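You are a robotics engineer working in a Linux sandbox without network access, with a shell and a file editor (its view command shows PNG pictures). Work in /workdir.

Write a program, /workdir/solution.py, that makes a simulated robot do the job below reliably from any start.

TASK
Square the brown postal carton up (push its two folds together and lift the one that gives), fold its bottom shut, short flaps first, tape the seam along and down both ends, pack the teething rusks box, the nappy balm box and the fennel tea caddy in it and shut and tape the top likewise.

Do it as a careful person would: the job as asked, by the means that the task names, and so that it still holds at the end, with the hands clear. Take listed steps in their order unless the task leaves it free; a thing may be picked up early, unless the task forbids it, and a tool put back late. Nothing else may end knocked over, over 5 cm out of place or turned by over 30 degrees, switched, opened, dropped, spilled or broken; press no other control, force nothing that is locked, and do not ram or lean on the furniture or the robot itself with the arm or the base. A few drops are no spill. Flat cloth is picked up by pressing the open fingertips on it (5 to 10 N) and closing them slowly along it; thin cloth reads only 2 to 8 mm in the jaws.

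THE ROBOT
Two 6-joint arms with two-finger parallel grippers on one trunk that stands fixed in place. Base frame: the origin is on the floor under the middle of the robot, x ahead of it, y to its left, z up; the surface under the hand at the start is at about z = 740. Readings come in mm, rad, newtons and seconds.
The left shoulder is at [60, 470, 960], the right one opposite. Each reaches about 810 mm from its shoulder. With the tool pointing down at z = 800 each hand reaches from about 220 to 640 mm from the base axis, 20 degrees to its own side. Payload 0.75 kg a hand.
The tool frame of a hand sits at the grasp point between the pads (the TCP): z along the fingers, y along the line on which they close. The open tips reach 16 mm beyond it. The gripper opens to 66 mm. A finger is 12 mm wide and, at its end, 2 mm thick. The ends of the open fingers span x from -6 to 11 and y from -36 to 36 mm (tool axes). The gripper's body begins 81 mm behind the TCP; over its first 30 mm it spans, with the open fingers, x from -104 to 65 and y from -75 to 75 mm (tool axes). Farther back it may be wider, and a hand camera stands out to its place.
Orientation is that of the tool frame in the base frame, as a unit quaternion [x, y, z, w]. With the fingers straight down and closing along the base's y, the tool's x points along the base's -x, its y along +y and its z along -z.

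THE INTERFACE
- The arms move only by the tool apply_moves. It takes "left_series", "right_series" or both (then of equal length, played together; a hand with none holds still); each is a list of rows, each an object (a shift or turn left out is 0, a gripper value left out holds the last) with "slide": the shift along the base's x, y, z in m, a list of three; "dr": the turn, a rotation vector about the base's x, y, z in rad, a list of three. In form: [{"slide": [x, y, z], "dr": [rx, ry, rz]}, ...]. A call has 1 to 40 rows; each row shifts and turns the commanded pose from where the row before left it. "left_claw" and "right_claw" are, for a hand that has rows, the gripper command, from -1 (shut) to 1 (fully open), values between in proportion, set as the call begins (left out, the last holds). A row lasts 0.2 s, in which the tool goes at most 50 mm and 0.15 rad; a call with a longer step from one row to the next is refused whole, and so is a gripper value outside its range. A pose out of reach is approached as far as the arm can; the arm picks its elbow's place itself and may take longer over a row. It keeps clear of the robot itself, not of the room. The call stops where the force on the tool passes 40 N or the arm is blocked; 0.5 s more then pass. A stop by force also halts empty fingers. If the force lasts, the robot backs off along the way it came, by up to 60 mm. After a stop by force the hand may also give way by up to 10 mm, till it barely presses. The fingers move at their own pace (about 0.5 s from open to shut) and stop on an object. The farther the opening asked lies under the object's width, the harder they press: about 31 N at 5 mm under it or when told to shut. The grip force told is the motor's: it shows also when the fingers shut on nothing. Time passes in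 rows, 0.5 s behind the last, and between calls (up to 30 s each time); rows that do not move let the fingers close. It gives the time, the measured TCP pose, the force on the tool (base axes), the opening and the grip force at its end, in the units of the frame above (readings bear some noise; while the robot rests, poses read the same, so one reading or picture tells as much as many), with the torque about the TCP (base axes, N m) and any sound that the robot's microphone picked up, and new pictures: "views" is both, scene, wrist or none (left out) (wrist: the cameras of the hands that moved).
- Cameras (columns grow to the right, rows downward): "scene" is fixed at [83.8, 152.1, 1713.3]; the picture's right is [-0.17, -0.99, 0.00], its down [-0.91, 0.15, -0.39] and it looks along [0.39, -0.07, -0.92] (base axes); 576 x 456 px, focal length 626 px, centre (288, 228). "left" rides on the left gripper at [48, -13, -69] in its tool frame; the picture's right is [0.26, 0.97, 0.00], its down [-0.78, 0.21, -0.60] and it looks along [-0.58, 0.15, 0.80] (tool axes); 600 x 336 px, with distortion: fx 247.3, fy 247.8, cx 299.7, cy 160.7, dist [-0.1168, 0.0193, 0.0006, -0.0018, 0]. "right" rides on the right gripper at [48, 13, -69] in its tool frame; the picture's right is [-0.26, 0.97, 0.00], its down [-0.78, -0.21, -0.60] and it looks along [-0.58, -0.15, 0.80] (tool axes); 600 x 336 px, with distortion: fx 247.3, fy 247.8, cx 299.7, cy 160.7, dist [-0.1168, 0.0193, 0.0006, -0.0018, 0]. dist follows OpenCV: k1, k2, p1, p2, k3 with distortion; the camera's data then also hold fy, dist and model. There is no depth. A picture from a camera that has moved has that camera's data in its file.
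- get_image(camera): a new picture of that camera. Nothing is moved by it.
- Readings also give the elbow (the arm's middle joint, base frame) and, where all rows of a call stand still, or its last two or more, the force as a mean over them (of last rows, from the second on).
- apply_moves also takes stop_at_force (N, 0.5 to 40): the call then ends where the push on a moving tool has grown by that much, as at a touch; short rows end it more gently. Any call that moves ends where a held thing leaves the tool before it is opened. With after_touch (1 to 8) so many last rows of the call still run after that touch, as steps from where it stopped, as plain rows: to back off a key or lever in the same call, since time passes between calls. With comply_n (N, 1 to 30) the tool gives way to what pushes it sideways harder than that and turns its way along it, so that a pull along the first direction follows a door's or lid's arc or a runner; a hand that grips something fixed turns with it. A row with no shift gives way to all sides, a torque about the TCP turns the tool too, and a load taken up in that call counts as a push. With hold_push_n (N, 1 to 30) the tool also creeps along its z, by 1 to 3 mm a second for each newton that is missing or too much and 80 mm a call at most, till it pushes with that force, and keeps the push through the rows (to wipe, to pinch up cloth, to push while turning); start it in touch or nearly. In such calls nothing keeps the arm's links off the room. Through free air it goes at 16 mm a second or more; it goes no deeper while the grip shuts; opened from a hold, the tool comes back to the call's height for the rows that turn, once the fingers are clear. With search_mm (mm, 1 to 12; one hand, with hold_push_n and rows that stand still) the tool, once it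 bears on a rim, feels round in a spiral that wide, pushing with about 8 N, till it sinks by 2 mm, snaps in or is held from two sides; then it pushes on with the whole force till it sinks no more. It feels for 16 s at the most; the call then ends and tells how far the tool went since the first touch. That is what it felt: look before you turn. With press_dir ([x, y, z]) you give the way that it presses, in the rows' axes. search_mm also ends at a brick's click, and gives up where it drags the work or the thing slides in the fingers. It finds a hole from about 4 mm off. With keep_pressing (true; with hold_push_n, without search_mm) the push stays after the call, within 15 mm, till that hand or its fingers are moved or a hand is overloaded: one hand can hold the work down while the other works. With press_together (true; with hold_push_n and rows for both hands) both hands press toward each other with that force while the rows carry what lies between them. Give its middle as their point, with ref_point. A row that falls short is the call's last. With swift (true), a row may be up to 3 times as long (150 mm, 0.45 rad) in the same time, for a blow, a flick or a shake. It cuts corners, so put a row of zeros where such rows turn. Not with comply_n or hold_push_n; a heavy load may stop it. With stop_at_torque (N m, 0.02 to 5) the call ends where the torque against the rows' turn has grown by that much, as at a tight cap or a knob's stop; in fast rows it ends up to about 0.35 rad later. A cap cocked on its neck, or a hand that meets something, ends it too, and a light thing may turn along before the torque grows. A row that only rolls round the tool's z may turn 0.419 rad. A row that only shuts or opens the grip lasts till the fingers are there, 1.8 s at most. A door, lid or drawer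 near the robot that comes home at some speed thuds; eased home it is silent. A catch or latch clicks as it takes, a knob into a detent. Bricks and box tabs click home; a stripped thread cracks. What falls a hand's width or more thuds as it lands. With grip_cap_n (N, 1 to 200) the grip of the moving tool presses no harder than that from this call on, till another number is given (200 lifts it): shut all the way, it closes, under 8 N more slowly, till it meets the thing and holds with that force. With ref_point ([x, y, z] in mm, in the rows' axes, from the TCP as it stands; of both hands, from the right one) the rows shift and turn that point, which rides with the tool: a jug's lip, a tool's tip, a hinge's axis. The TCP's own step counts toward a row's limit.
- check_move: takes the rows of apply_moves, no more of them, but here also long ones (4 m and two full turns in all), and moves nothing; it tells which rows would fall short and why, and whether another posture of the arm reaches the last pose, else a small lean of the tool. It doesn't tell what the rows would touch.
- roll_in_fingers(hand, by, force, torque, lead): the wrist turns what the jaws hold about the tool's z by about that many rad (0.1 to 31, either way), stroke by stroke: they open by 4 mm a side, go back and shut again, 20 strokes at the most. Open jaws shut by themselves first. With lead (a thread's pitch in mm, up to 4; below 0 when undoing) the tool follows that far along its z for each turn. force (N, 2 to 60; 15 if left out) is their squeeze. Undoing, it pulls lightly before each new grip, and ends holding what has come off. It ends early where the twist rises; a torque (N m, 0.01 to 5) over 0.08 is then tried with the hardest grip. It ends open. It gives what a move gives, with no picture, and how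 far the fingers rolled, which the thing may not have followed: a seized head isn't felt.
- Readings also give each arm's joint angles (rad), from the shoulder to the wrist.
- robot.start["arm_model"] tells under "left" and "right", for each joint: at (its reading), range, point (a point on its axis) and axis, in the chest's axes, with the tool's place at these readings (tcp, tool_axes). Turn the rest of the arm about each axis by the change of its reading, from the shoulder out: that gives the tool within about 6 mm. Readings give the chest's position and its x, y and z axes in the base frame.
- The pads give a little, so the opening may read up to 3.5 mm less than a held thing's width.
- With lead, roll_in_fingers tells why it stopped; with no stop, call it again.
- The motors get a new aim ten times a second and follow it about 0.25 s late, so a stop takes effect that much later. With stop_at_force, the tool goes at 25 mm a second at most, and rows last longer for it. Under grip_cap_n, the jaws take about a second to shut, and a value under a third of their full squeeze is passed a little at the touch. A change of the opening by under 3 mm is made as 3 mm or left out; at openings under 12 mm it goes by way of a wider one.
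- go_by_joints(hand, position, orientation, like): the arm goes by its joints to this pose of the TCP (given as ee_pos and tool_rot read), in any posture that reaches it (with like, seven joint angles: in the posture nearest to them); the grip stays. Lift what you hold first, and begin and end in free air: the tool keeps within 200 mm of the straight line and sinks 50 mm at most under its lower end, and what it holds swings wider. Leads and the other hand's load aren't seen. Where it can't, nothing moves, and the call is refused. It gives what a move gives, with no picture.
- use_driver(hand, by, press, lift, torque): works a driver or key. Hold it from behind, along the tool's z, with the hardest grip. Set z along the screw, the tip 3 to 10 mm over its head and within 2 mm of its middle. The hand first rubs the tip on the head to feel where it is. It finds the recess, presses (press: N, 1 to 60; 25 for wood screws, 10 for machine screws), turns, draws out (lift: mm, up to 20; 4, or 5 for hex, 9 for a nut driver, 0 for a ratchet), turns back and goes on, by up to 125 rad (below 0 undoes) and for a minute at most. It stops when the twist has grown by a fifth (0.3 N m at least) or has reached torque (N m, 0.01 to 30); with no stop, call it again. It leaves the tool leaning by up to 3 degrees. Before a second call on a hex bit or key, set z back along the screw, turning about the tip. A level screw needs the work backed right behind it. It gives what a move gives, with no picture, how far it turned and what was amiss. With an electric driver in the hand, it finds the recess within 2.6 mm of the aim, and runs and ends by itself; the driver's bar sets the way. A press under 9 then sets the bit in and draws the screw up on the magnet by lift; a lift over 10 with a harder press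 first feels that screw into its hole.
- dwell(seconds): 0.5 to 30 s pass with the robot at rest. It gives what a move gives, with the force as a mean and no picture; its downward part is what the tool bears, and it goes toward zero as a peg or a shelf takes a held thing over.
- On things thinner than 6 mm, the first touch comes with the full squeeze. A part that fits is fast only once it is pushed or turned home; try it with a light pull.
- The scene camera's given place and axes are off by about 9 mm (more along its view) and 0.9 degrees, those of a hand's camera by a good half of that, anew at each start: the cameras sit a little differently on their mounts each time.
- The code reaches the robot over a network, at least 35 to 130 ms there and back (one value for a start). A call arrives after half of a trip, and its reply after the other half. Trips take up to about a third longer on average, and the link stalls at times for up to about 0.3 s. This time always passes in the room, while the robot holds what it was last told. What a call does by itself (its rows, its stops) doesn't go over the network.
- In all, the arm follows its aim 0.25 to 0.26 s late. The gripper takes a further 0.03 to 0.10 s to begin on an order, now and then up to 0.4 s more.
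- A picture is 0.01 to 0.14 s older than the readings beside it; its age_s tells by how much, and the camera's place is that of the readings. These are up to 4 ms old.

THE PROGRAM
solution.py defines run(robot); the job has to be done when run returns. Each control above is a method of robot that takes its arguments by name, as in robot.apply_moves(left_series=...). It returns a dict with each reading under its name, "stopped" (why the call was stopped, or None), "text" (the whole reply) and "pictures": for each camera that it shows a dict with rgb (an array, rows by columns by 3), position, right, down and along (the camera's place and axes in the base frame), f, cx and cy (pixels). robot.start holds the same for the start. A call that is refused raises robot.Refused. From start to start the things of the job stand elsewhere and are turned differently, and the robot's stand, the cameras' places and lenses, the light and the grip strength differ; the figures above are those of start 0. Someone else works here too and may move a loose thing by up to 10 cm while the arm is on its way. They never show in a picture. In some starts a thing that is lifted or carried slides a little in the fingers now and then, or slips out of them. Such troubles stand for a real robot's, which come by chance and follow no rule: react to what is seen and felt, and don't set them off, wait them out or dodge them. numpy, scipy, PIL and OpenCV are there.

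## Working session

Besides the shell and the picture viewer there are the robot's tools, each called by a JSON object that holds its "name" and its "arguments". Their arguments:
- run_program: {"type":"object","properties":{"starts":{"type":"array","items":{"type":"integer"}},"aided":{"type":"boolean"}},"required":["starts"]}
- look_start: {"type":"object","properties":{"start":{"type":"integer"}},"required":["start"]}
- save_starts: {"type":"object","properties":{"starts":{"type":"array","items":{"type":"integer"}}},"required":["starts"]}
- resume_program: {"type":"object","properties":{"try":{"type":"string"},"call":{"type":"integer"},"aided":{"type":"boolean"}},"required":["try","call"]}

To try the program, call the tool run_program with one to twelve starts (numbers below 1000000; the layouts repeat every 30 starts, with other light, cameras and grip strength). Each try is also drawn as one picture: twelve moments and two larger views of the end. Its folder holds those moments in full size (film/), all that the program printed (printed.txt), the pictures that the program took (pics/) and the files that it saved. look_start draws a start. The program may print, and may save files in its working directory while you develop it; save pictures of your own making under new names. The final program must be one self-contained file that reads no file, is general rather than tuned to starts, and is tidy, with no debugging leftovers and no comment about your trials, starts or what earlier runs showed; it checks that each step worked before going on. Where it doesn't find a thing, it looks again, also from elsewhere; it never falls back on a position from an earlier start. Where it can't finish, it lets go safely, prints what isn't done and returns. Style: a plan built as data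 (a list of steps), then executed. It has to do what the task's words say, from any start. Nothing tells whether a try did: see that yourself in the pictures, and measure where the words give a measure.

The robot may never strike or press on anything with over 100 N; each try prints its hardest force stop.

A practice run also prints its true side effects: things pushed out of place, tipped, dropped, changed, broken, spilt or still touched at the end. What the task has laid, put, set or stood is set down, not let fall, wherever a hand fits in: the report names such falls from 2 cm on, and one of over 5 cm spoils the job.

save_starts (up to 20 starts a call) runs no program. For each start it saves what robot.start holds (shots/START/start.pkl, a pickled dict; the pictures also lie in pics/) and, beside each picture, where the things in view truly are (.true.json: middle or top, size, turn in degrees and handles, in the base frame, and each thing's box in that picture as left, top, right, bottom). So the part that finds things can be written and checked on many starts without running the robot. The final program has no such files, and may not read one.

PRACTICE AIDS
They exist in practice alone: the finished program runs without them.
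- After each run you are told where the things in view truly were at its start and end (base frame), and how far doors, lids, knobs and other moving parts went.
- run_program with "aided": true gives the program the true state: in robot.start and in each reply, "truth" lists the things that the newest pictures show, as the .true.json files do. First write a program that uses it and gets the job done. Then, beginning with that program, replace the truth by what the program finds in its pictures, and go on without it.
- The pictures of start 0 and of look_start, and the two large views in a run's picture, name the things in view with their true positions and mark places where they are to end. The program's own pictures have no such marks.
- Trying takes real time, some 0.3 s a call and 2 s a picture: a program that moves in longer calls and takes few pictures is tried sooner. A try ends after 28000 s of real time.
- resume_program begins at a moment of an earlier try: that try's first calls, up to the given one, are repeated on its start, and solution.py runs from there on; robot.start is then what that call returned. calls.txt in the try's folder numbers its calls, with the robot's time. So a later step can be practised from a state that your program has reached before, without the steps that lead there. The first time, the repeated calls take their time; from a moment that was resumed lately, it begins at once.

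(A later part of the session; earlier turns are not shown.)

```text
truly, at the start (base frame, mm): brown postal carton middle [381.0, 5.0, 742.0], turned -86.0 degrees; teething rusks box middle [516.0, 367.0, 779.0], turned -68.0 degrees; brown postal carton inside top [337.0, 2.0, 828.0], turned -86.0 degrees; nappy balm box middle [354.0, 302.0, 761.0], turned -64.0 degrees; fennel tea caddy middle [436.0, 334.0, 780.0], turned -68.0 degrees; brown postal carton left bottom flap middle [289.0, 34.0, 749.0], turned to 0.0 degrees (shut 90.0, open 0.0); brown postal carton front bottom flap middle [288.0, -1.0, 742.0], turned to 0.0 degrees (shut 90.0, open 0.0); brown postal carton left wall middle [379.0, 40.0, 749.0], turned to 2.0 degrees (shut 90.0, open 0.0); brown postal carton back bottom flap middle [300.0, -171.0, 752.0], turned to 0.0 degrees (shut 90.0, open 0.0); brown postal carton back wall middle [393.0, -164.0, 752.0], turned to 178.0 degrees (shut 90.0, open 0.0); brown postal carton left top flap middle [468.0, 47.0, 749.0], turned to 0.0 degrees (shut 90.0, open 0.0); brown postal carton front top flap middle [475.0, 12.0, 742.0], turned to 0.0 degrees (shut 90.0, open 0.0); cream goods tray middle [437.0, 335.0, 747.0], turned -68.0 degrees; brown postal carton back top flap middle [487.0, -158.0, 752.0], turned to 0.0 degrees (shut 90.0, open 0.0)
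truly, at the end (base frame, mm): brown postal carton middle [361.0, 16.0, 792.0], turned 13.0 degrees; red tape gun middle [474.0, -391.0, 769.0], turned 27.0 degrees; cream goods tray middle [437.0, 335.0, 747.0], turned -68.0 degrees; brown postal carton back wall middle [405.0, -151.0, 792.0], turned to 92.2 degrees (shut 90.0, open 0.0); brown postal carton back top flap middle [396.0, -109.0, 843.0], turned to 89.9 degrees (shut 90.0, open 0.0); brown postal carton left top flap middle [306.0, -84.0, 839.0], turned to 90.0 degrees (shut 90.0, open 0.0); brown postal carton left wall middle [264.0, -95.0, 792.0], turned to 87.8 degrees (shut 90.0, open 0.0); brown postal carton front top flap middle [370.0, -26.0, 843.0], turned to 90.3 degrees (shut 90.0, open 0.0); brown postal carton right top flap middle [460.0, -51.0, 834.0], turned to 96.3 degrees (shut 90.0, open 0.0); brown postal carton right wall middle [502.0, -40.0, 792.0], turned to 87.8 degrees (shut 90.0, open 0.0)
truly, parts that move: brown postal carton left bottom flap turns from 90 (shut) to 0 (open) degrees: 0 at the start, -1.1 to 156.4 on the way, 89.8 at the end; brown postal carton front bottom flap turns from 90 (shut) to 0 (open) degrees: 0 at the start, -31.2 to 90.4 on the way, 90.1 at the end; brown postal carton left wall turns from 90 (shut) to 0 (open) degrees: 2 at the start, 2 to 135 on the way, 87.8 at the end; brown postal carton back bottom flap turns from 90 (shut) to 0 (open) degrees: 0 at the start, -32.5 to 90.4 on the way, 90.1 at the end; brown postal carton back wall turns from 90 (shut) to 0 (open) degrees: 178 at the start, 45 to 178 on the way, 92.2 at the end; brown postal carton left top flap turns from 90 (shut) to 0 (open) degrees: 0 at the start, 0 to 90.1 on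 the way, 90 at the end; brown postal carton front top flap turns from 90 (shut) to 0 (open) degrees: 0 at the start, -49.5 to 90.3 on the way, 90.3 at the end; brown postal carton back top flap turns from 90 (shut) to 0 (open) degrees: 0 at the start, -51.3 to 90.3 on the way, 89.9 at the end
The carton is packed and taped.

start 212: the program ran to its end; ended at 1107 s after 597 calls; force stops 0; side effects: none; picture: runs/132_start212/film.png
truly, at the start (base frame, mm): brown postal carton middle [388.0, 53.0, 742.0], turned -91.0 degrees; teething rusks box middle [503.0, 275.0, 779.0], turned -88.0 degrees; brown postal carton inside top [343.0, 53.0, 828.0], turned -91.0 degrees; nappy balm box middle [328.0, 270.0, 761.0], turned -84.0 degrees; fennel tea caddy middle [416.0, 272.0, 780.0], turned -88.0 degrees; brown postal carton left wall middle [389.0, 88.0, 749.0], turned to 2.0 degrees (shut 90.0, open 0.0); brown postal carton front bottom flap middle [294.0, 54.0, 742.0], turned to 0.0 degrees (shut 90.0, open 0.0); brown postal carton left bottom flap middle [299.0, 89.0, 749.0], turned to 0.0 degrees (shut 90.0, open 0.0); brown postal carton back wall middle [385.0, -117.0, 752.0], turned to 178.0 degrees (shut 90.0, open 0.0); brown postal carton back bottom flap middle [291.0, -116.0, 752.0], turned to 0.0 degrees (shut 90.0, open 0.0); brown postal carton front top flap middle [482.0, 51.0, 742.0], turned to 0.0 degrees (shut 90.0, open 0.0); brown postal carton left top flap middle [478.0, 86.0, 749.0], turned to 0.0 degrees (shut 90.0, open 0.0); brown postal carton back top flap middle [479.0, -119.0, 752.0], turned to 0.0 degrees (shut 90.0, open 0.0); cream goods tray middle [418.0, 273.0, 747.0], turned -88.0 degrees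; red tape gun middle [427.0, -332.0, 769.0], turned 17.0 degrees; postal carton leaflet middle [767.0, 99.0, 873.0], turned -78.0 degrees
truly, at the end (base frame, mm): brown postal carton middle [361.0, 16.0, 792.0], turned 13.0 degrees; red tape gun middle [439.0, -333.0, 769.0], turned 17.0 degrees; cream goods tray middle [418.0, 273.0, 747.0], turned -88.0 degrees; brown postal carton back wall middle [404.0, -152.0, 792.0], turned to 91.6 degrees (shut 90.0, open 0.0); brown postal carton back top flap middle [395.0, -110.0, 843.0], turned to 90.0 degrees (shut 90.0, open 0.0); brown postal carton left top flap middle [306.0, -85.0, 839.0], turned to 90.0 degrees (shut 90.0, open 0.0); brown postal carton left wall middle [264.0, -95.0, 792.0], turned to 88.4 degrees (shut 90.0, open 0.0); brown postal carton front top flap middle [371.0, -26.0, 843.0], turned to 90.3 degrees (shut 90.0, open 0.0); brown postal carton right top flap middle [460.0, -51.0, 836.0], turned to 94.6 degrees (shut 90.0, open 0.0); brown postal carton right wall middle [502.0, -41.0, 792.0], turned to 88.4 degrees (shut 90.0, open 0.0)
truly, parts that move: brown postal carton left wall turns from 90 (shut) to 0 (open) degrees: 2 at the start, 2 to 131.5 on the way, 88.4 at the end; brown postal carton front bottom flap turns from 90 (shut) to 0 (open) degrees: 0 at the start, -32.6 to 90.5 on the way, 90 at the end; brown postal carton left bottom flap turns from 90 (shut) to 0 (open) degrees: 0 at the start, 0 to 156.9 on the way, 89.8 at the end; brown postal carton back wall turns from 90 (shut) to 0 (open) degrees: 178 at the start, 48.5 to 178 on the way, 91.6 at the end; brown postal carton back bottom flap turns from 90 (shut) to 0 (open) degrees: 0 at the start, -32.7 to 90.5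 on the way, 90.1 at the end; brown postal carton front top flap turns from 90 (shut) to 0 (open) degrees: 0 at the start, -50.7 to 90.3 on the way, 90.3 at the end; brown postal carton left top flap turns from 90 (shut) to 0 (open) degrees: 0 at the start, 0 to 94.9 on the way, 90 at the end; brown postal carton back top flap turns from 90 (shut) to 0 (open) degrees: 0 at the start, -50.5 to 90.4 on the way, 90 at the end
The carton is packed and taped.

start 213: the program ran to its end; ended at 1132 s after 608 calls; force stops 0; side effects: none; picture: runs/132_start213/film.png
truly, at the start (base frame, mm): brown postal carton middle [441.0, 16.0, 742.0], turned -91.0 degrees; teething rusks box middle [494.0, 307.0, 779.0], turned -87.0 degrees; brown postal carton inside top [397.0, 17.0, 828.0], turned -91.0 degrees; nappy balm box middle [319.0, 299.0, 761.0], turned -83.0 degrees; fennel tea caddy middle [407.0, 303.0, 780.0], turned -87.0 degrees; cream goods tray middle [409.0, 303.0, 747.0], turned -87.0 degrees; brown postal carton front bottom flap middle [348.0, 17.0, 742.0], turned to 0.0 degrees (shut 90.0, open 0.0); brown postal carton back bottom flap middle [345.0, -152.0, 752.0], turned to 0.0 degrees (shut 90.0, open 0.0); brown postal carton left bottom flap middle [352.0, 53.0, 749.0], turned to 0.0 degrees (shut 90.0, open 0.0); brown postal carton back wall middle [439.0, -154.0, 752.0], turned to 178.0 degrees (shut 90.0, open 0.0); brown postal carton left wall middle [442.0, 51.0, 749.0], turned to 2.0 degrees (shut 90.0, open 0.0); brown postal carton left top flap middle [532.0, 50.0, 749.0], turned to 0.0 degrees (shut 90.0, open 0.0); brown postal carton front top flap middle [535.0, 15.0, 742.0], turned to 0.0 degrees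 (shut 90.0, open 0.0); brown postal carton back top flap middle [533.0, -155.0, 752.0], turned to 0.0 degrees (shut 90.0, open 0.0)
truly, at the end (base frame, mm): brown postal carton middle [367.0, 16.0, 792.0], turned 11.0 degrees; cream goods tray middle [409.0, 303.0, 747.0], turned -87.0 degrees; red tape gun middle [468.0, -412.0, 769.0], turned 30.0 degrees; brown postal carton back wall middle [408.0, -153.0, 792.0], turned to 92.2 degrees (shut 90.0, open 0.0); brown postal carton back top flap middle [399.0, -110.0, 843.0], turned to 89.9 degrees (shut 90.0, open 0.0); brown postal carton left top flap middle [310.0, -82.0, 839.0], turned to 90.0 degrees (shut 90.0, open 0.0); brown postal carton left wall middle [268.0, -93.0, 792.0], turned to 87.8 degrees (shut 90.0, open 0.0); brown postal carton front top flap middle [376.0, -26.0, 843.0], turned to 90.3 degrees (shut 90.0, open 0.0); brown postal carton right top flap middle [465.0, -54.0, 835.0], turned to 95.4 degrees (shut 90.0, open 0.0); brown postal carton right wall middle [507.0, -44.0, 792.0], turned to 87.8 degrees (shut 90.0, open 0.0)
truly, parts that move: brown postal carton front bottom flap turns from 90 (shut) to 0 (open) degrees: 0 at the start, -30.3 to 90.4 on the way, 90 at the end; brown postal carton back bottom flap turns from 90 (shut) to 0 (open) degrees: 0 at the start, -32.2 to 90.5 on the way, 90.1 at the end; brown postal carton left bottom flap turns from 90 (shut) to 0 (open) degrees: 0 at the start, -2.8 to 156.7 on the way, 89.8 at the end; brown postal carton back wall turns from 90 (shut) to 0 (open) degrees: 178 at the start, 46.1 to 178 on the way, 92.2 at the end; brown postal carton left wall turns from 90 (shut) to 0 (open) degrees: 2 at the start, 2 to 133.9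 on the way, 87.8 at the end; brown postal carton left top flap turns from 90 (shut) to 0 (open) degrees: 0 at the start, -1 to 92.4 on the way, 90 at the end; brown postal carton front top flap turns from 90 (shut) to 0 (open) degrees: 0 at the start, -50 to 90.3 on the way, 90.3 at the end; brown postal carton back top flap turns from 90 (shut) to 0 (open) degrees: 0 at the start, -51.7 to 90.4 on the way, 89.9 at the end
The carton is packed and taped.
```

```bash
cd /workdir && diff -r dev/f dev/f_131 && echo same; wc -l dev/f/*.py; cat dev/B; awk 'length>120{print FILENAME": "FNR}' dev/f/*.py
```

```text
same
   99 dev/f/a_base.py
  280 dev/f/b_arm.py
  312 dev/f/c_see.py
  115 dev/f/d_models.py
  150 dev/f/e_eyes.py
  594 dev/f/g_carton.py
  393 dev/f/h_things.py
   71 dev/f/i_plan.py
 2014 total
#!/usr/bin/env python3
# B [truth=ctg] [until=N] [halt=1] [dump=0] [from=RUNDIR:STEP[:k]] | B final : build solution.py
import sys, glob, pickle, py_compile
src = ''.join(open(f).read().rstrip() + '\n\n\n' for f in sorted(glob.glob('/workdir/dev/f/*.py'))).rstrip() + '\n'
if sys.argv[1:] != ['final']:
    C = dict(truth='')
    for a in sys.argv[1:]:
        k, v = a.split('='); C[k] = int(v) if v.isdigit() else v
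    if 'fault' in C:   # fault=31@2:23,3:10/32@...
        def home(n):
            R = pickle.loads(pickle.load(open(sorted(glob.glob('/workdir/runs/*_start%s/steps.pkl' % n))[-1], 'rb'))[2])['readings']; return list(R['left_ee_pos']) + list(R['right_ee_pos'])
        C['fault'] = [(home(k.split('@')[0]), dict(tuple(map(int, f.split(':'))) for f in k.split('@')[1].split(','))) for k in C['fault'].split('/')]
    if 'from' in C:
        d, step, *k = C.pop('from').split(':'); L = []
        with open(glob.glob('/workdir/runs/%s*' % d)[0] + '/steps.pkl', 'rb') as f:
            while True:
                try: L.append(pickle.load(f))
                except EOFError: break
        C['call'], C['first'], C['state'] = [l for l in L if l[1] == int(step)][int(k[0]) if k else 0]; print('resume', glob.glob('/workdir/runs/%s*' % d)[0], 'call', C['call'])
    src += '\nCFG = %r\n' % C + open('/workdir/dev/ov.py').read()
open('/workdir/solution.py', 'w').write(src); py_compile.compile('/workdir/solution.py', doraise=True)
```

```bash
cd /workdir && cat dev/f/a_base.py dev/f/b_arm.py
```

```text
"""Square up a postal carton, fold and tape its bottom, pack the three goods, and fold and tape its top.

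Lengths are in mm, forces in N, and angles in degrees unless they belong to joints or rotation vectors.
The job is the list PLAN at the end of the file; every step looks, acts and checks what it did.
"""
import re
from collections import namedtuple
from contextlib import suppress
from itertools import product

import cv2
import numpy as np
from scipy.spatial.transform import Rotation

TABLE = 740.0
X, Y, Z = np.eye(3)
ZERO = np.zeros(3)
DOWN = np.diag([-1.0, 1.0, -1.0])
HANDS = {"left": 1, "right": -1}


class Trouble(Exception):
    """A step didn't come out as it should."""


def check(condition, complaint):
    if not condition:
        raise Trouble(complaint)


# ---------------------------------------------------------------- geometry

def vec(*values):
    return np.array(values, float)


def unit(v):
    return np.asarray(v, float) / np.linalg.norm(v)


def sind(angle):
    return np.sin(np.radians(angle))


def cosd(angle):
    return np.cos(np.radians(angle))


def wrap(angle, period=360):
    return (angle + period / 2) % period - period / 2


def ramp(value, low, high):
    return np.clip((value - low) / (high - low), 0, 1)


def mix(one, other, t):
    return one + (other - one) * t


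def from_rotvec(v):
    return cv2.Rodrigues(np.asarray(v, float))[0]


def to_rotvec(R):
    return Rotation.from_matrix(R).as_rotvec()


def rot(axis, angle):
    return from_rotvec(unit(axis) * np.radians(angle))


def slerp(R0, R1, t):
    return from_rotvec(to_rotvec(R1 @ R0.T) * t) @ R0


def axes_zy(z, y):
    """The axes whose z is given and whose y is nearest to the given one."""
    x = unit(np.cross(y, z))
    return np.column_stack([x, np.cross(unit(z), x), unit(z)])


def axes_zx(z, x):
    """The axes whose z is given and whose x is nearest to the given one."""
    return axes_zy(z, np.cross(z, x))


def heading(direction):
    return np.degrees(np.arctan2(direction[1], direction[0]))


def at_height(point, z):
    return vec(point[0], point[1], z)


def is_near(thing, x, y, yaw, distance, angle):
    return np.hypot(thing.x - x, thing.y - y) < distance and abs(wrap(thing.yaw - yaw)) < angle


# ---------------------------------------------------------------- moving the arms

TO_ELBOW, FOREARM, TO_TCP, TO_TIP, REACH = vec(59.55, 0, 300), 300.0, 199.7, 16.0, 600.0
STIFFNESS = vec(80, 220, 180, 25, 40, 15)
PLAY = np.radians([0.13, 0.25, 0.23, 0.2, 0.15, 0.17])
PLAY_PER_GIVE = vec(0, 0.5, 0.3, 0, 0, 0.2)
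OPEN = 66.0

Arm = namedtuple("Arm", "position axes jacobian elbow wrist")
Pose = namedtuple("Pose", "position axes force", defaults=[ZERO])
Load = namedtuple("Load", "weight centre contact", defaults=[0, ZERO, ZERO])
BASE = Pose(ZERO, np.eye(3))


def tip_at(point, axes, force=ZERO):
    """The pose that has the fingertips at this point, pushing with this force."""
    return Pose(point - TO_TIP * axes[:, 2], axes, force)


def moved(pose, shift):
    return pose._replace(position=pose.position + shift)


def between(one, other, t):
    return Pose(mix(one.position, other.position, t), slerp(one.axes, other.axes, t), mix(one.force, other.force, t))


def listed(path):
    return path if isinstance(path, list) else [path]


def within(frame, poses):
    """A pose, or a list of poses, that is given in a frame, in the base's axes."""
    if isinstance(poses, list):
        return [within(frame, pose) for pose in poses]
    return Pose(frame.position + frame.axes @ poses.position, frame.axes @ poses.axes, frame.axes @ poses.force)


def points_in(frame, points):
    return frame.position + np.asarray(points) @ frame.axes.T


def inverted(frame):
    return Pose(-frame.axes.T @ frame.position, frame.axes.T)


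def both(pose, *waypoints):
    """A path for each hand: pose(side, *waypoint), where side is 1 on the left and -1 on the right."""
    return {hand: [pose(side, *waypoint) for waypoint in waypoints or [()]] for hand, side in HANDS.items()}


def shoulder(hand):
    return vec(60, 470 * HANDS[hand], 960)


def forward(hand, q):
    """Where an arm's parts are at these joint angles."""
    side, base = -HANDS[hand], shoulder(hand)
    waist = from_rotvec(side * q[0] * Z)
    elbow = base + waist @ from_rotvec(q[1] * Y) @ TO_ELBOW
    forearm = waist @ from_rotvec((q[1] + q[2]) * Y)
    wrist = elbow + FOREARM * forearm[:, 2]
    rolled = forearm @ from_rotvec(side * q[3] * Z)
    axes = rolled @ from_rotvec(q[4] * Y) @ from_rotvec(side * q[5] * Z)
    position = wrist + TO_TCP * axes[:, 2]
    hinges = vec(side * Z, waist[:, 1], waist[:, 1], side * forearm[:, 2], rolled[:, 1], side * axes[:, 2])
    levers = position - vec(base, base, elbow, wrist, wrist, wrist)
    return Arm(position, axes, np.c_[np.cross(hinges, levers) / 1000, hinges].T, elbow, wrist)


def inverse(hand, pose, near=None):
    """The joint angles for a pose of the tool: those nearest to `near`, or those with the wrist unwound."""
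    side, upper = -HANDS[hand], np.linalg.norm(TO_ELBOW)
    to_wrist = pose.position - TO_TCP * pose.axes[:, 2] - shoulder(hand)
    cosine = (to_wrist @ to_wrist - upper ** 2 - FOREARM ** 2) / (2 * upper * FOREARM)
    if cosine > 1.02:
        raise Trouble(f"the {hand} hand can't reach {pose.position.round()}")
    bend, crook = np.arccos(min(cosine, 1)), np.arctan2(TO_ELBOW[0], TO_ELBOW[2])
    waist = np.arctan2(to_wrist[1], to_wrist[0])
    lean = np.arctan2(np.hypot(*to_wrist[:2]), to_wrist[2])
    lean -= np.arctan2(FOREARM * np.sin(bend), upper + FOREARM * np.cos(bend))
    M = (from_rotvec(waist * Z) @ from_rotvec((lean + bend) * Y)).T @ pose.axes
    q = vec(side * waist, lean - crook, bend + crook, side * np.arctan2(M[1, 2], M[0, 2]),
            np.arccos(np.clip(M[2, 2], -1, 1)), side * np.arctan2(M[2, 1], -M[2, 0]))
    if near is None:
        return q
    postures = [q, q * vec(1, 1, 1, 1, -1, 1) + vec(0, 0, 0, np.pi, 0, np.pi)]
    postures = [near + wrap(posture - near, 2 * np.pi) for posture in postures]
    return min(postures, key=lambda posture: np.abs(posture - near).sum())


def in_reach(hand, pose, leeway=25):
    """The pose, drawn toward the shoulder by up to `leeway` where the arm is too short for it."""
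    to_wrist = pose.position - TO_TCP * pose.axes[:, 2] - shoulder(hand)
    return moved(pose, -np.clip(np.linalg.norm(to_wrist) - REACH, 0, leeway) * unit(to_wrist))


def sag(arm, hand):
    """How far the soft joints give under the arm's own weight."""
    def lever(point, pivot, joint):
        return np.cross(point - pivot, Z) @ arm.jacobian[3:, joint] / 1000

    return np.radians([0, lever(1.1 * arm.elbow + 1.2 * arm.wrist + 0.5 * arm.position, 2.8 * shoulder(hand), 1),
                       lever(0.4 * arm.wrist + 1.2 * arm.position, 1.6 * arm.elbow, 2),
                       2.2 * lever(arm.position, arm.wrist, 3), 1.2 * lever(arm.position, arm.wrist, 4), 0])


def strain(arm, force, point):
    """How far the joints must be driven on for a point of the tool to exert this force."""
    return arm.jacobian.T @ np.r_[force, np.cross(arm.axes @ point, force) / 1000] / STIFFNESS


class Hand:
    """One arm. `reading` is where its tool is read to be, `pose` where it is given the joints' `offsets`, and `goal`
    where it should be. `aim` is what the motors are told, which lies beyond the goal by as much as the joints give
    under weight, friction and the wanted push."""

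    def __init__(self, name, readings):
        self.name = name
        self.offsets, self.slack = np.zeros((2, 6))
        self.read(readings)
        self.load, self.holds = Load(), False
        self.goal = self.pose
        self.aim = self.aims([self.goal])[0]

    def read(self, readings):
        self.reading = Pose(vec(*readings[f"{self.name}_ee_pos"]),
                            Rotation.from_quat(readings[f"{self.name}_tool_rot"]).as_matrix())
        self.angles = np.delete(readings[f"{self.name}_joint angles"], 2)
        self.force = vec(*readings[f"{self.name}_force"])
        self.opening = readings[f"{self.name}_grip_width"]
        self.correct(self.offsets)

    def correct(self, offsets):
        self.offsets, self.joints = offsets, self.angles + offsets
        told, true = forward(self.name, self.angles), forward(self.name, self.joints)
        self.pose = Pose(self.reading.position + true.position - told.position,
                         true.axes @ told.axes.T @ self.reading.axes)
        self.tip = self.pose.position + TO_TIP * self.pose.axes[:, 2]

    def aims(self, poses):
        q, driven, aims = self.joints, None, []
        for pose in [self.goal] + poses:
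            q = inverse(self.name, pose, q)
            arm = forward(self.name, q)
            push = strain(arm, pose.force, self.load.contact)
            if driven is not None:
                self.slack = np.clip(self.slack + np.degrees(q + push - driven) / 0.15, -1, 1)
                give = push + sag(arm, self.name) + strain(arm, self.load.weight * Z, self.load.centre)
                give += (PLAY + PLAY_PER_GIVE * abs(give)) * self.slack
                aims.append(Pose(*forward(self.name, q + give - self.offsets)[:2]))
            driven = q + push
        return aims

    def row(self, aim):
        slide, turn = aim.position - self.aim.position, to_rotvec(aim.axes @ self.aim.axes.T)
        slide = np.round(slide * 49 / max(49, np.linalg.norm(slide)), 1)
        turn = np.round(turn * 0.147 / max(0.147, np.linalg.norm(turn)), 3)
        self.aim = Pose(self.aim.position + slide, from_rotvec(turn) @ self.aim.axes)
        return {"slide": np.round(slide / 1000, 4).tolist(), "dr": turn.tolist()}

    def miss(self):
        return self.pose.position - self.goal.position

    def trim(self, gain=0.7, along=None):
        """Has the next move make up for the miss of the last one, which must not be due to a touch."""
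        miss = self.miss()
        if along is None:
            turn = from_rotvec(gain * to_rotvec(self.pose.axes @ self.goal.axes.T))
            self.aim = Pose(self.aim.position + gain * miss, turn @ self.aim.axes)
        else:
            self.aim = moved(self.aim, gain * (miss @ along) * along)


class Arms:
    """Both arms. Paths are given as left=... and right=..., each a pose or a list of poses in the given frame."""

    def __init__(self, robot):
        self.robot = robot
        self.hands = {name: Hand(name, robot.start) for name in HANDS}
        self.left, self.right = self.hands.values()
        self.heard = ""

    def note(self, reply):
        for hand in self.hands.values():
            hand.read(reply)
        self.heard += str(reply.get("heard") or "")
        return reply

    def go(self, frame=BASE, speed=30, turn=0.11, rest=1, options=None, **paths):
        """Follows the paths together, at most `speed` mm and `turn` rad a row, and rests for some rows."""
        paths = {name: within(frame, listed(path)) for name, path in paths.items()}
        poses = {name: [self.hands[name].goal] for name in paths}
        for k in range(max(map(len, paths.values()))):
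            legs = {name: (poses[name][-1], path[min(k, len(path) - 1)]) for name, path in paths.items()}
            count = max(max(np.linalg.norm(b.position - a.position) / speed,
                            np.linalg.norm(b.force - a.force) / min(3, 0.4 * speed),
                            np.linalg.norm(to_rotvec(b.axes @ a.axes.T)) / turn, 1) for a, b in legs.values())
            for name, leg in legs.items():
                poses[name] += [between(*leg, t) for t in np.linspace(0, 1, 1 + int(np.ceil(count)))[1:]]
        aims = {name: self.hands[name].aims(row[1:] + row[-1:] * rest) for name, row in poses.items()}
        for name, row in poses.items():
            self.hands[name].goal = row[-1]
        self.heard = ""
        self.play(aims, options or {})

    def play(self, aims, options):
        """Sends the rows. A stop slackens both arms; after a harmless one they take up their way again. A load at
        arm's length can read as a push, and open fingers that shift on the card as a thing let go."""
        stops = 0
        while any(aims.values()):
            rows = {f"{name}_series": [self.hands[name].row(aim) for aim in row[:40]] for name, row in aims.items()}
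            why = self.note(self.robot.apply_moves(**rows, **options))["stopped"]
            if not why:
                aims = {name: row[40:] for name, row in aims.items()}
                continue
            stops += 1
            reached = int((re.findall(r"row (\d+)", why) or [1])[0])
            left_over = max(1, len(next(iter(aims.values()))) - reached + 1)
            for name, hand in self.hands.items():
                row = aims.get(name, [hand.aim] * left_over)[-left_over:]
                aims[name] = [between(hand.reading, row[0], t) for t in np.linspace(0, 1, 6)[1:]] + row
                hand.aim = hand.reading
            if "left the tool" in why:
                allowed = 0 if self.left.holds or self.right.holds else 3
            else:
                allowed = 1 if self.right.load.weight else 0
            if stops > allowed:
                for hand in self.hands.values():
                    hand.goal = hand.pose
                raise Trouble(why)

    def fly(self, frame=BASE, speed=30, **paths):
        """Follows paths that end in free air."""
        paths = {name: [in_reach(name, pose) for pose in within(frame, listed(path))] for name, path in paths.items()}
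        self.go(speed=speed, **paths)
        for name in paths:
            self.hands[name].trim()

    def swing(self, frame=BASE, **paths):
        """Goes through free air to the paths' ends by turning each joint evenly."""
        ends = {name: (inverse(name, self.hands[name].goal, self.hands[name].joints),
                       inverse(name, in_reach(name, within(frame, listed(path)[-1])))) for name, path in paths.items()}
        shares = np.linspace(0, 1, 2 + int(max(np.abs(b - a).max() for a, b in ends.values()) / 0.2))[1:]
        self.fly(**{name: [Pose(*forward(name, mix(*end, t))[:2]) for t in shares] for name, end in ends.items()})

    def grip(self, force=200, **openings):
        """Sets the fingers' opening; 0 shuts them, with at most this force."""
        options = {f"{name}_claw": min(1.0, 2 * opening / OPEN - 1) for name, opening in openings.items()}
        hands = {name: self.hands[name] for name in openings}
        for hand in hands.values():
            hand.holds = False
        self.go(rest=3 if force == 200 else 7, options={**options, "grip_cap_n": force},
                **{name: hand.goal for name, hand in hands.items()})
        for name, hand in hands.items():
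            hand.holds = openings[name] == 0 and hand.opening > 0.3

    def touch(self, frame, **paths):
        """Lowers the hands in small steps until they stop following; gives how far above the paths' ends that was."""
        poses = {name: within(frame, listed(path)[-1]) for name, path in paths.items()}
        step, height, heights = 2.5, 7.0, {}
        self.go(speed=5, **{name: moved(pose, height * Z) for name, pose in poses.items()})
        free = {name: (self.hands[name].miss()[2], self.hands[name].force[2]) for name in poses}
        while len(heights) < len(poses):
            height -= step
            if height < -18:
                raise Trouble("the fingers met nothing")
            before = {name: self.hands[name].pose.position[2] for name in poses if name not in heights}
            self.go(speed=4, **{name: moved(poses[name], height * Z) for name in before})
            for name, was in before.items():
                hand, (miss, force) = self.hands[name], free[name]
                z = hand.pose.position[2]
                if hand.force[2] - force > 12 or (was - z < 0.2 * step and hand.miss()[2] - miss > 3):
                    heights[name] = z - poses[name].position[2]
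        return heights

    def wait(self, seconds):
        self.note(self.robot.dwell(seconds=seconds))
```

```bash
cd /workdir && cat dev/f/c_see.py dev/f/d_models.py
```

```text
# ---------------------------------------------------------------- fitting models to pictures

# Log colour ratios (red to green, green to blue) against the table's, and how far off that hue a pixel may be.
TINTS = {
    "kraft": ((0.17, 0.245), 0.35),
    "red": ((0.75, 0.06), 0.25),
    "orange": ((0.32, 0.47), 0.25),
    "yellow": ((0.14, 0.72), 0.2),
    "green": ((-0.21, 0.33), 0.35),
    "blue": ((-0.25, -0.27), 0.35),
}


class Solid:
    """A convex body from a polygon at height z0 up to a like one at z1. Its colour is a name or "" for any."""

    def __init__(self, polygon, z0, z1, colour, top=None):
        count = len(polygon)
        low = np.c_[polygon, np.full(count, z0)]
        high = np.c_[polygon if top is None else top, np.full(count, z1)]
        self.colour = colour
        self.corners = np.r_[low, high].astype(float)
        self.middle = self.corners.mean(0)
        sides = np.cross(np.roll(low, -1, 0) - low, high - low)
        sides = sides / np.linalg.norm(sides, axis=1)[:, None] * np.sign(((low - self.middle) * sides).sum(1))[:, None]
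        self.normals = np.r_[sides, [-Z, Z]]
        self.offsets = np.r_[(low * sides).sum(1), -z0, z1]
        i = np.arange(count)
        j = (i + 1) % count
        # An edge is given by its two corners and its two faces.
        self.edges = np.r_[np.c_[i, j, i, 0 * i + count], np.c_[i + count, j + count, i, 0 * i + count + 1],
                           np.c_[j, j + count, i, j]]
        bent = (self.normals[self.edges[:, 2]] * self.normals[self.edges[:, 3]]).sum(1) < 0.5
        self.creased = bent & (np.ptp(self.corners, axis=0).min() > 8) & (colour != "dark")


Part = namedtuple("Part", "origin axes solid")


def rectangle(x, y):
    return [(x[0], y[0]), (x[1], y[0]), (x[1], y[1]), (x[0], y[1])]


def block(x, y, z, colour=""):
    return Solid(rectangle(x, y), *z, colour)


def drum(x, y, radius, z, colour=""):
    return Solid([(x + radius * cosd(a), y + radius * sind(a)) for a in range(0, 360, 12)], *z, colour)


def bar(x, y, z, radius, colour=""):
    """A block whose edges along x are rounded."""
    solid = Solid([(np.clip(999 * cosd(a), y[0] + radius, y[1] - radius) + radius * cosd(a),
                    np.clip(999 * sind(a), z[0] + radius, z[1] - radius) + radius * sind(a))
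                   for a in range(15, 360, 30)], *x, colour)
    solid.corners, solid.normals = np.roll(solid.corners, 1, 1), np.roll(solid.normals, 1, 1)
    solid.middle = solid.corners.mean(0)
    return solid


def place(solids, origin, axes):
    return [Part(origin, axes, solid) for solid in solids]


def cast(parts, eye, rays):
    """For each ray from the eye: the distance to the first part, that part's index (-1: none) and its normal there."""
    reach = np.full(len(rays), np.inf)
    which = np.full(len(rays), -1)
    normal = np.zeros((len(rays), 3))
    for k, (origin, axes, solid) in enumerate(parts):
        normals = solid.normals @ axes.T
        slope = rays @ normals.T
        t = (solid.offsets - normals @ (eye - origin)) / np.where(np.abs(slope) < 1e-9, 1e-9, slope)
        enter = np.where(slope < 0, t, -np.inf)
        first = enter.max(1)
        hit = (first < np.where(slope >= 0, t, np.inf).min(1)) & (first > 0) & (first < reach)
        reach[hit], which[hit], normal[hit] = first[hit], k, normals[enter.argmax(1)[hit]]
    return reach, which, normal


class View:
    """An undistorted picture with its camera. A camera's error is six numbers: a turn about `pivot` and a shift.
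    `blind` lists the parts that hide something."""

    def __init__(self, picture, white=None):
        self.K = vec([picture["f"], 0, picture["cx"]], [0, picture.get("fy", picture["f"]), picture["cy"]], [0, 0, 1])
        self.rgb = np.ascontiguousarray(picture["rgb"])
        if picture.get("dist") is not None:
            self.rgb = cv2.undistort(self.rgb, self.K, vec(*picture["dist"]))
        self.size = vec(*self.rgb.shape[1::-1])
        self.eye = self.pivot = vec(*picture["position"])
        self.axes = Rotation.from_matrix(np.c_[picture["right"], picture["down"], picture["along"]]).as_matrix()
        self.blind = []
        self.maps = {}
        logs = np.log(cv2.GaussianBlur(self.rgb.astype(np.float32), (0, 0), 0.7) + 6)
        self.light, self.warm, self.sunny = logs.mean(2), logs[..., 0] - logs[..., 1], logs[..., 1] - logs[..., 2]
        self.white = self.table_tint() if white is None else white
        self.warm -= self.white[0]
        self.sunny -= self.white[1]

    def table_tint(self):
        """The commonest tint among the brighter parts of the table top."""
        pixels = self.project(vec(*[(x, y, TABLE) for x in range(220, 640, 8) for y in range(-560, 500, 8)]))
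        pixels = pixels[self.inside(pixels)]
        light = self.read(self.light, pixels)
        tints = np.c_[self.read(self.warm, pixels), self.read(self.sunny, pixels)][light >= np.median(light)]
        seed = tints[np.argsort(tints.sum(1))[len(tints) // 5]]
        for _ in range(4):
            seed = np.median(tints[np.linalg.norm(tints - seed, axis=1) < 0.08], axis=0)
        return seed

    def camera(self, error=None):
        if error is None:
            return self.eye, self.axes
        turn = from_rotvec(np.radians(error[:3]))
        return self.pivot + turn @ (self.eye - self.pivot) + error[3:], turn @ self.axes

    def correct(self, error):
        self.eye, self.axes = self.camera(error)

    def into(self, frame, pivot):
        self.eye, self.axes, _ = within(frame, Pose(self.eye, self.axes))
        self.pivot = pivot

    def project(self, points, error=None):
        eye, axes = self.camera(error)
        seen = (points - eye) @ axes @ self.K.T
        return seen[..., :2] / np.maximum(seen[..., 2:], 1e-3)

    def rays(self, pixels, error=None):
        rays = np.c_[pixels, np.ones(len(pixels))] @ np.linalg.inv(self.K).T @ self.camera(error)[1].T
        return rays / np.linalg.norm(rays, axis=1)[:, None]

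    def inside(self, pixels):
        return ((pixels > 3) & (pixels < self.size - 4)).all(-1)

    @staticmethod
    def read(image, pixels):
        grid = pixels.astype(np.float32).reshape(-1, pixels.shape[-2], 2)
        values = cv2.remap(image, grid[..., 0], grid[..., 1], cv2.INTER_LINEAR, borderMode=cv2.BORDER_REPLICATE)
        return values.reshape(pixels.shape[:-1])

    def likeness(self, colour):
        """How much each pixel looks like that colour, from 0 to 1."""
        if colour == "dark":
            return -1.5 * self.light
        if colour not in self.maps:
            (a, b), wide = TINTS[colour]
            along = (self.warm * a + self.sunny * b) / (a * a + b * b)
            aside = np.abs(self.warm * b - self.sunny * a) / (a * a + b * b)
            like = ramp(along, 0, 1) * ramp(aside, 2 * wide, wide) * (ramp(along, 2.8, 2) if colour == "kraft" else 1)
            self.maps[colour] = like.astype(np.float32)
        return self.maps[colour]


def corners_of(parts):
    return np.concatenate([origin + solid.corners @ axes.T for origin, axes, solid in parts])


Outline = namedtuple("Outline", "ends share normal colour")


def points_on(parts, ends, share):
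    corners = corners_of(parts)
    return corners[ends[:, 0]] + (corners[ends[:, 1]] - corners[ends[:, 0]]) * share[:, None]


def outline(view, parts, error, spacing):
    """Points on the visible edges: the edge's corners, how far along it, the outward normal in the picture, and the
    colour that ends there ("" where only the shading changes)."""
    eye = view.camera(error)[0]
    edges, first = [], 0
    for k, (origin, axes, solid) in enumerate(parts):
        facing = solid.normals @ (axes.T @ (eye - origin)) > solid.offsets
        one, other = facing[solid.edges[:, 2]], facing[solid.edges[:, 3]]
        rows = np.c_[solid.edges[:, :2] + first, np.full(len(one), k), one != other]
        edges.append(rows[(one != other) | (one & other & solid.creased)])
        first += len(solid.corners)
    edges = np.concatenate(edges)
    a, b = corners_of(parts)[edges[:, :2].T]
    sight = eye - (a + b) / 2
    length = np.linalg.norm(np.cross(b - a, sight), axis=1) / (sight ** 2).sum(1) * view.K[0, 0]
    counts = np.minimum(60, length / spacing + 0.6).astype(int)
    share = np.concatenate([(np.arange(count) + 0.5) / max(count, 1) for count in counts])
    edges = np.repeat(edges, counts, axis=0)
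    ends, index, rim = edges[:, :2], edges[:, 2], edges[:, 3] > 0

    points = points_on(parts, ends, share)
    pixels = view.project(points, error)
    along = view.project(points_on(parts, ends, share + 0.01), error) - pixels
    normal = np.c_[along[:, 1], -along[:, 0]] / (np.linalg.norm(along, axis=1)[:, None] + 1e-9)
    middles = np.array([origin + axes @ solid.middle for origin, axes, solid in parts])
    inward = view.project(points + 0.02 * (middles[index] - points), error) - pixels
    normal *= np.where((inward * normal).sum(1) > 0, -1, 1)[:, None]

    everything = parts + view.blind
    depth = np.linalg.norm(points - eye, axis=1)
    visible = view.inside(pixels) & (cast(everything, eye, (points - eye) / depth[:, None])[0] > depth - 1)
    beside = np.clip(5 * view.K[0, 0] / depth, 2, 5)[:, None] * normal
    behind, which, far_normal = cast(everything, eye, view.rays(pixels + beside, error))
    near_normal = cast(parts, eye, view.rays(pixels - beside, error))[2]
    colours = np.array([part.solid.colour for part in everything] + ["none"])
    differs = colours[which] != colours[index]
    shaded = (np.abs(behind - depth) > 25) | ((far_normal * near_normal).sum(1) < 0.8)
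    keep = visible & (which < len(parts)) & (differs | shaded)
    return Outline(ends[keep], share[keep], normal[keep], np.where(rim & differs, colours[index], "")[keep])


def steps_near(view, pixels, normal, colours, reach):
    """The four clearest steps in the picture along each normal: how many pixels away, and how clear (0 to 1)."""
    offsets = np.arange(-reach - 2, reach + 2.1, 0.5)
    tangent = np.c_[-normal[:, 1], normal[:, 0]]

    def fall(image, k):
        line = pixels[k, None] + offsets[:, None] * normal[k, None]
        profile = sum(view.read(image, line + aside * tangent[k, None]) for aside in (-2, 0, 2)) / 3
        return profile[:, :-4] - profile[:, 4:]

    steep = np.zeros((len(pixels), len(offsets) - 4))
    for colour in set(colours):
        k = colours == colour
        if colour:
            steep[k] = fall(view.likeness(colour), k) / 0.25
        else:
            steep[k] = np.sqrt(sum(fall(image, k) ** 2 for image in (view.light, view.warm, view.sunny))) / 0.09
    before, here, after = steep[:, :-2], steep[:, 1:-1], steep[:, 2:]
    peaks = np.where((here > before) & (here >= after) & (here > 0.2), here, 0)
    best = np.argsort(-peaks, 1)[:, :4]
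    before, here, after, peaks = (np.take_along_axis(v, best, 1) for v in (before, here, after, peaks))
    between = 0.25 * np.clip((before - after) / np.minimum(before - 2 * here + after, -1e-6), -1, 1)
    return offsets[3:-3][best] + between, peaks ** 2 / (1 + peaks ** 2)


Fit = namedtuple("Fit", "x cov found score")


def fit(views, model, guess, cov, start=None):
    """Moves a model's parameters, known with this covariance, until its edges lie on those in the pictures.

    model(x) gives the parts, and `views` maps the place in x of each camera's error to its view. The result has the
    parameters, their covariance, the share of the outline that was found in each view, and a score to compare by."""
    variances, directions = np.linalg.eigh(cov)
    root = (directions * np.sqrt(np.abs(variances)))[:, variances > 1e-8]
    strayed = np.linalg.pinv(root) @ ((guess if start is None else start) - guess)
    random, count = np.random.default_rng(0), len(strayed)
    for farthest, tries, spacing in ((45, 120, 8), (10, 10, 5), (4, 1, 5))[0 if start is None else 1:]:
        x = guess + root @ strayed
        parts, nudged = model(x), [(near, model(near)) for near in x + 0.05 * root.T]
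        rows = []
        for k, view in views.items():
            ends, share, normal, colours = outline(view, parts, x[k:k + 6], spacing)
            if len(ends):
                pixels = view.project(points_on(parts, ends, share), x[k:k + 6])
                shifted = vec(*[view.project(points_on(other, ends, share), near[k:k + 6]) for near, other in nudged])
                slopes = ((shifted - pixels) * normal).sum(2).T / 0.05
                reach = np.clip(2.5 * np.sqrt((slopes ** 2).sum(1).mean()), 4, farthest)
                rows.append((slopes, *steps_near(view, pixels, normal, colours, reach), np.full(len(ends), reach),
                             (colours != "") | ((colours != "").mean() < 0.25), np.full(len(ends), k)))
        if not rows:
            return Fit(guess, cov, np.zeros(len(views)), 0.0)
        slopes, steps, clear, reach, rim, source = map(np.concatenate, zip(*rows))
        weight = np.where(rim, 1, 0.5) / 6
        products = (slopes[:, :, None] * slopes[:, None]).reshape(len(slopes), -1)
        moves = random.normal(size=(tries, count))
        moves *= np.minimum(1, 0.6 * reach.max() / np.sqrt(((moves @ slopes.T) ** 2).mean(1) + 1e-9))[:, None]
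        moves[0] = 0
        for width in np.geomspace(max(1.5, reach.max() / 4), 1.2, 12):
            miss = steps - (moves @ slopes.T)[..., None]
            pull = clear * np.exp(-0.5 * (miss / width) ** 2)
            support = pull.sum(2)
            pull *= (weight / (support + 0.2) / width ** 2)[..., None]
            curvature = (pull.sum(2) @ products).reshape(tries, count, -1) + np.eye(count)
            moves += np.linalg.solve(curvature, ((pull * miss).sum(2) @ slopes - strayed - moves)[..., None])[..., 0]
        scores = np.log1p(support / 0.2) @ weight - 0.5 * ((strayed + moves) ** 2).sum(1)
        best = np.argmax(scores)
        strayed = strayed + moves[best]
    found = vec(*[(support[best] > 0.15)[on].sum() / max(12, on.sum()) for on in (rim & (source == k) for k in views)])
    score = scores[best] - 0.8 * weight.sum()
    return Fit(guess + root @ strayed, root @ np.linalg.inv(curvature[best]) @ root.T, found, score)


def search(view, thing, colour, reach, turns):
    """The thing, shifted by up to `reach` and turned by one of `turns` to where its colour fits the picture best."""
    corners = corners_of([part for part in thing.parts() if part.solid.colour == colour])
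    middle = vec(thing.x, thing.y, corners[:, 2].mean())
    radius = 1.3 * np.linalg.norm(corners - middle, axis=1).max()
    step = radius / 24
    offsets = step * np.arange(-24 - int(reach / step), 25 + int(reach / step))
    plane = middle + np.stack(np.meshgrid(offsets, offsets, [0], indexing="ij"), -1).reshape(-1, 3)
    rays = (plane - view.eye) / np.linalg.norm(plane - view.eye, axis=1)[:, None]
    pixels, shape = view.project(plane), (len(offsets), -1)
    seen = (view.inside(pixels) & (cast(view.blind, view.eye, rays)[1] < 0)).reshape(shape).astype(np.float32)
    like = seen * view.read(view.likeness(colour), pixels.reshape(*shape, 2))
    central = rays[np.abs(plane - middle).max(1) < 24.5 * step]

    def mean(mask):
        total, count = (cv2.matchTemplate(image, mask, cv2.TM_CCORR) for image in (like, seen))
        return total / (count + 0.15 * mask.sum() + 1e-6)

    finds = []
    for turn in turns:
        turned = thing._replace(yaw=thing.yaw + turn)
        parts = turned.parts()
        coloured = vec(*[part.solid.colour == colour for part in parts], False)
        mask = coloured[cast(parts, view.eye, central)[1]].reshape(49, 49).astype(np.float32)
        score = mean(mask) - mean(cv2.dilate(mask, np.ones((7, 7))) - mask)
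        shift = offsets[24 + np.array(np.unravel_index(score.argmax(), score.shape))]
        finds.append((score.max(), turned._replace(x=thing.x + shift[0], y=thing.y + shift[1])))
    return max(finds, key=lambda find: find[0])[1]


# ---------------------------------------------------------------- what the things look like

def fingers(opening, first, last, margin=0.0, colour="dark"):
    """Both fingers in the tool's axes, from `first` to `last` mm behind their tips."""
    def section(side, back):
        inner, outer = opening / 2 - 0.15 + 0.06 * back, opening / 2 + 1.25 + 0.4 * back
        return rectangle((-1.4 - 0.28 * back - margin, 8.5 + 0.217 * back + margin),
                         (side * (inner - margin), side * (outer + margin)))
    return [Solid(section(side, last), 16 - last, 16 - first, colour, section(side, first)) for side in (1, -1)]


# Half the carton's length and width between the middles of its walls, half its walls' heights, and its flaps' length.
LONG, WIDE, LONG_WALL, SHORT_WALL, FLAP = 121.75, 86.75, 50.5, 47.0, 86.0
LONG_PANELS = (block((-120, 120), (-LONG_WALL, LONG_WALL), (0, 3.5), "kraft"),
               block((-119, 119), (0, FLAP), (-1.75, 1.75), "kraft"), LONG_WALL)
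SHORT_PANELS = (block((-85, 85), (-SHORT_WALL, SHORT_WALL), (0, 3.5), "kraft"),
                block((-82, 82), (0, FLAP), (-1.75, 1.75), "kraft"), SHORT_WALL)


# For each way that the carton rests: the height of its middle (lying: of its lower wall), its axes, and the angles of
# the flaps at the end that isn't being worked on.
STANCES = {
    "lying": (3.8, np.eye(3), (0, 0, 0, 0)),
    "inverted": (136.5, rot(X, 90), (0, 0, 0, 0)),
    "on end": (123.5, rot(Y, -90) @ rot(X, 90), (90, 90, 92, 92)),
    "upright": (52.25, rot(X, 90), (90, 90, 92, 92)),
}


class Carton(namedtuple("Carton", "stance x y yaw opening left right near far", defaults=[89, 0, 0, 0, 0])):
    """`opening` is the angle between the walls (2 flat, 90 square). The last four are the angles by which the long
    (left, right) and the short (near, far) flaps of the end that is being worked on are folded in."""

    def frame(self):
        """At the middle: x along a long wall, y along the folds, z across."""
        height, tilt, _ = STANCES[self.stance]
        axes = rot(Z, self.yaw) @ tilt
        rise = 85 * axes @ vec(cosd(self.opening), 0, sind(self.opening)) if self.stance == "lying" else 0
        return Pose(vec(self.x, self.y, TABLE + height) + rise, axes)

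    def site(self):
        """The frame to work in. Lying: on the table under the lower wall. Standing: x along the seam, y to its left,
        z up from the hinges of the upper short flaps."""
        if self.stance == "lying":
            return Pose(vec(self.x, self.y, TABLE), rot(Z, self.yaw))
        return within(self.frame(), Pose(SHORT_WALL * Y, rot(X, -90)))

    def parts(self):
        middle, axes, _ = self.frame()
        slant = vec(cosd(self.opening), 0, sind(self.opening))
        across = np.cross(Y, slant)
        walls = ((LONG_PANELS, -85 * slant, -Z), (LONG_PANELS, 85 * slant, Z),
                 (SHORT_PANELS, -120 * X, -across), (SHORT_PANELS, 120 * X, across))
        parts = []
        for ((wall, flap, height), centre, out), *angles in zip(walls, STANCES[self.stance][2], self[-4:]):
            parts.append(Part(middle + axes @ centre, axes @ axes_zy(out, Y), wall))
            for end, angle in zip((-Y, Y), angles):
                turned = axes_zy(out * cosd(angle) + end * sind(angle), end * cosd(angle) - out * sind(angle))
                parts.append(Part(middle + axes @ (centre + 1.75 * out + height * end), axes @ turned, flap))
        return parts


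class Thing(namedtuple("Thing", "name solids colour level period roll pitch x y yaw", defaults=[0] * 5)):
    """Something to pick up. It is found by `colour`, has its origin at the height `level`, and looks the same
    again after a turn by `period` (0: by any angle). `roll` and `pitch` tell which way up it rests."""

    def site(self):
        return Pose(vec(self.x, self.y, self.level), rot(Z, self.yaw))

    def tilt(self):
        return Pose(ZERO, rot(Y, self.pitch) @ rot(X, self.roll))

    def parts(self):
        return place(self.solids, *within(self.site(), self.tilt())[:2])


RUSKS = Thing("teething rusks box", [block((-52.5, 52.5), (-23, 23), (0, 69.5)),
                                     block((-52.5, 52.5), (-23, 23), (69.5, 70), "yellow")],
              "yellow", 744, 180, yaw=-90)
BALM = Thing("nappy balm box", [block((-55, 55), (-20, 20), (0, 32), "blue"),
                                block((-55, 55), (-20, -8), (32, 34), "blue"),
                                block((-55, 55), (-8, 20), (32, 34))], "blue", 744, 180, yaw=-90)
CADDY = Thing("fennel tea caddy", [drum(0, 0, 26.5, (0, 66), "green"),
                                   drum(0, 0, 26.5, (66, 72))], "green", 744, 0, yaw=-90)


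def gun_solids(roller_colour):
    """The tape gun's axes: x from the handle to the nose, y from the roller's side to the roll's, z along the roll."""
    return [bar((-153.5, -24.3), (-28.2, -7.6), (-16.5, 16.5), 5, "red"), drum(34, 9.4, 53, (-23.9, 24.3), "orange"),
            drum(34, 9.4, 36.5, (-24.2, 24.6), "red"), drum(141.5, -51, 11.8, (-25, 23.2), roller_colour),
            Solid([(-32, -31), (65, -39), (70, 25), (-32, 25)], -28.5, -26, ""),
            Solid([(65, -39), (146, -56), (151, -42), (70, 25)], -28.5, -26, "")]


# The gun lies on its plate. Once it has fallen, it may also lie plate up, or stand on its roll and its handle's end;
# the tape then covers the roller, and glare can hide the handle's colour.
GUN = Thing("tape gun", gun_solids("dark"), "red", 769, 360)
GUN_RESTS = [GUN, GUN._replace(level=768, roll=180, pitch=-2),
             *(Thing(GUN.name, gun_solids("orange"), colour, 789, 360, -90, -21) for colour in ("red", "orange"))]
GUN_GRIP = Pose(vec(-44, -17.5, 2), rot(Y, -12) @ DOWN)

HAND_BODY = [block((-38, 26), (-80, 80), (-112, -76), "robot"), block((-40, 32), (-42, 42), (-235, -105), "robot"),
             block((20, 74), (-30, 30), (-104, -66), "robot"), block((-110, -35), (-28, 28), (-165, -82), "robot")]
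ARM_LINK = block((-45, 45), (-45, 45), (-40, 340), "robot")


def arm_parts(hand):
    """Rough, generous shapes of an arm: what lies behind them can't be seen."""
    arm = forward(hand.name, hand.joints)
    parts = place(HAND_BODY + fingers(hand.opening, -2, 92, 4, "robot"), arm.position, arm.axes)
    for first, last in ((shoulder(hand.name), arm.elbow), (arm.elbow, arm.wrist)):
        parts.append(Part(first, axes_zy(last - first, np.cross(Z, last - first)), ARM_LINK))
    return parts
```

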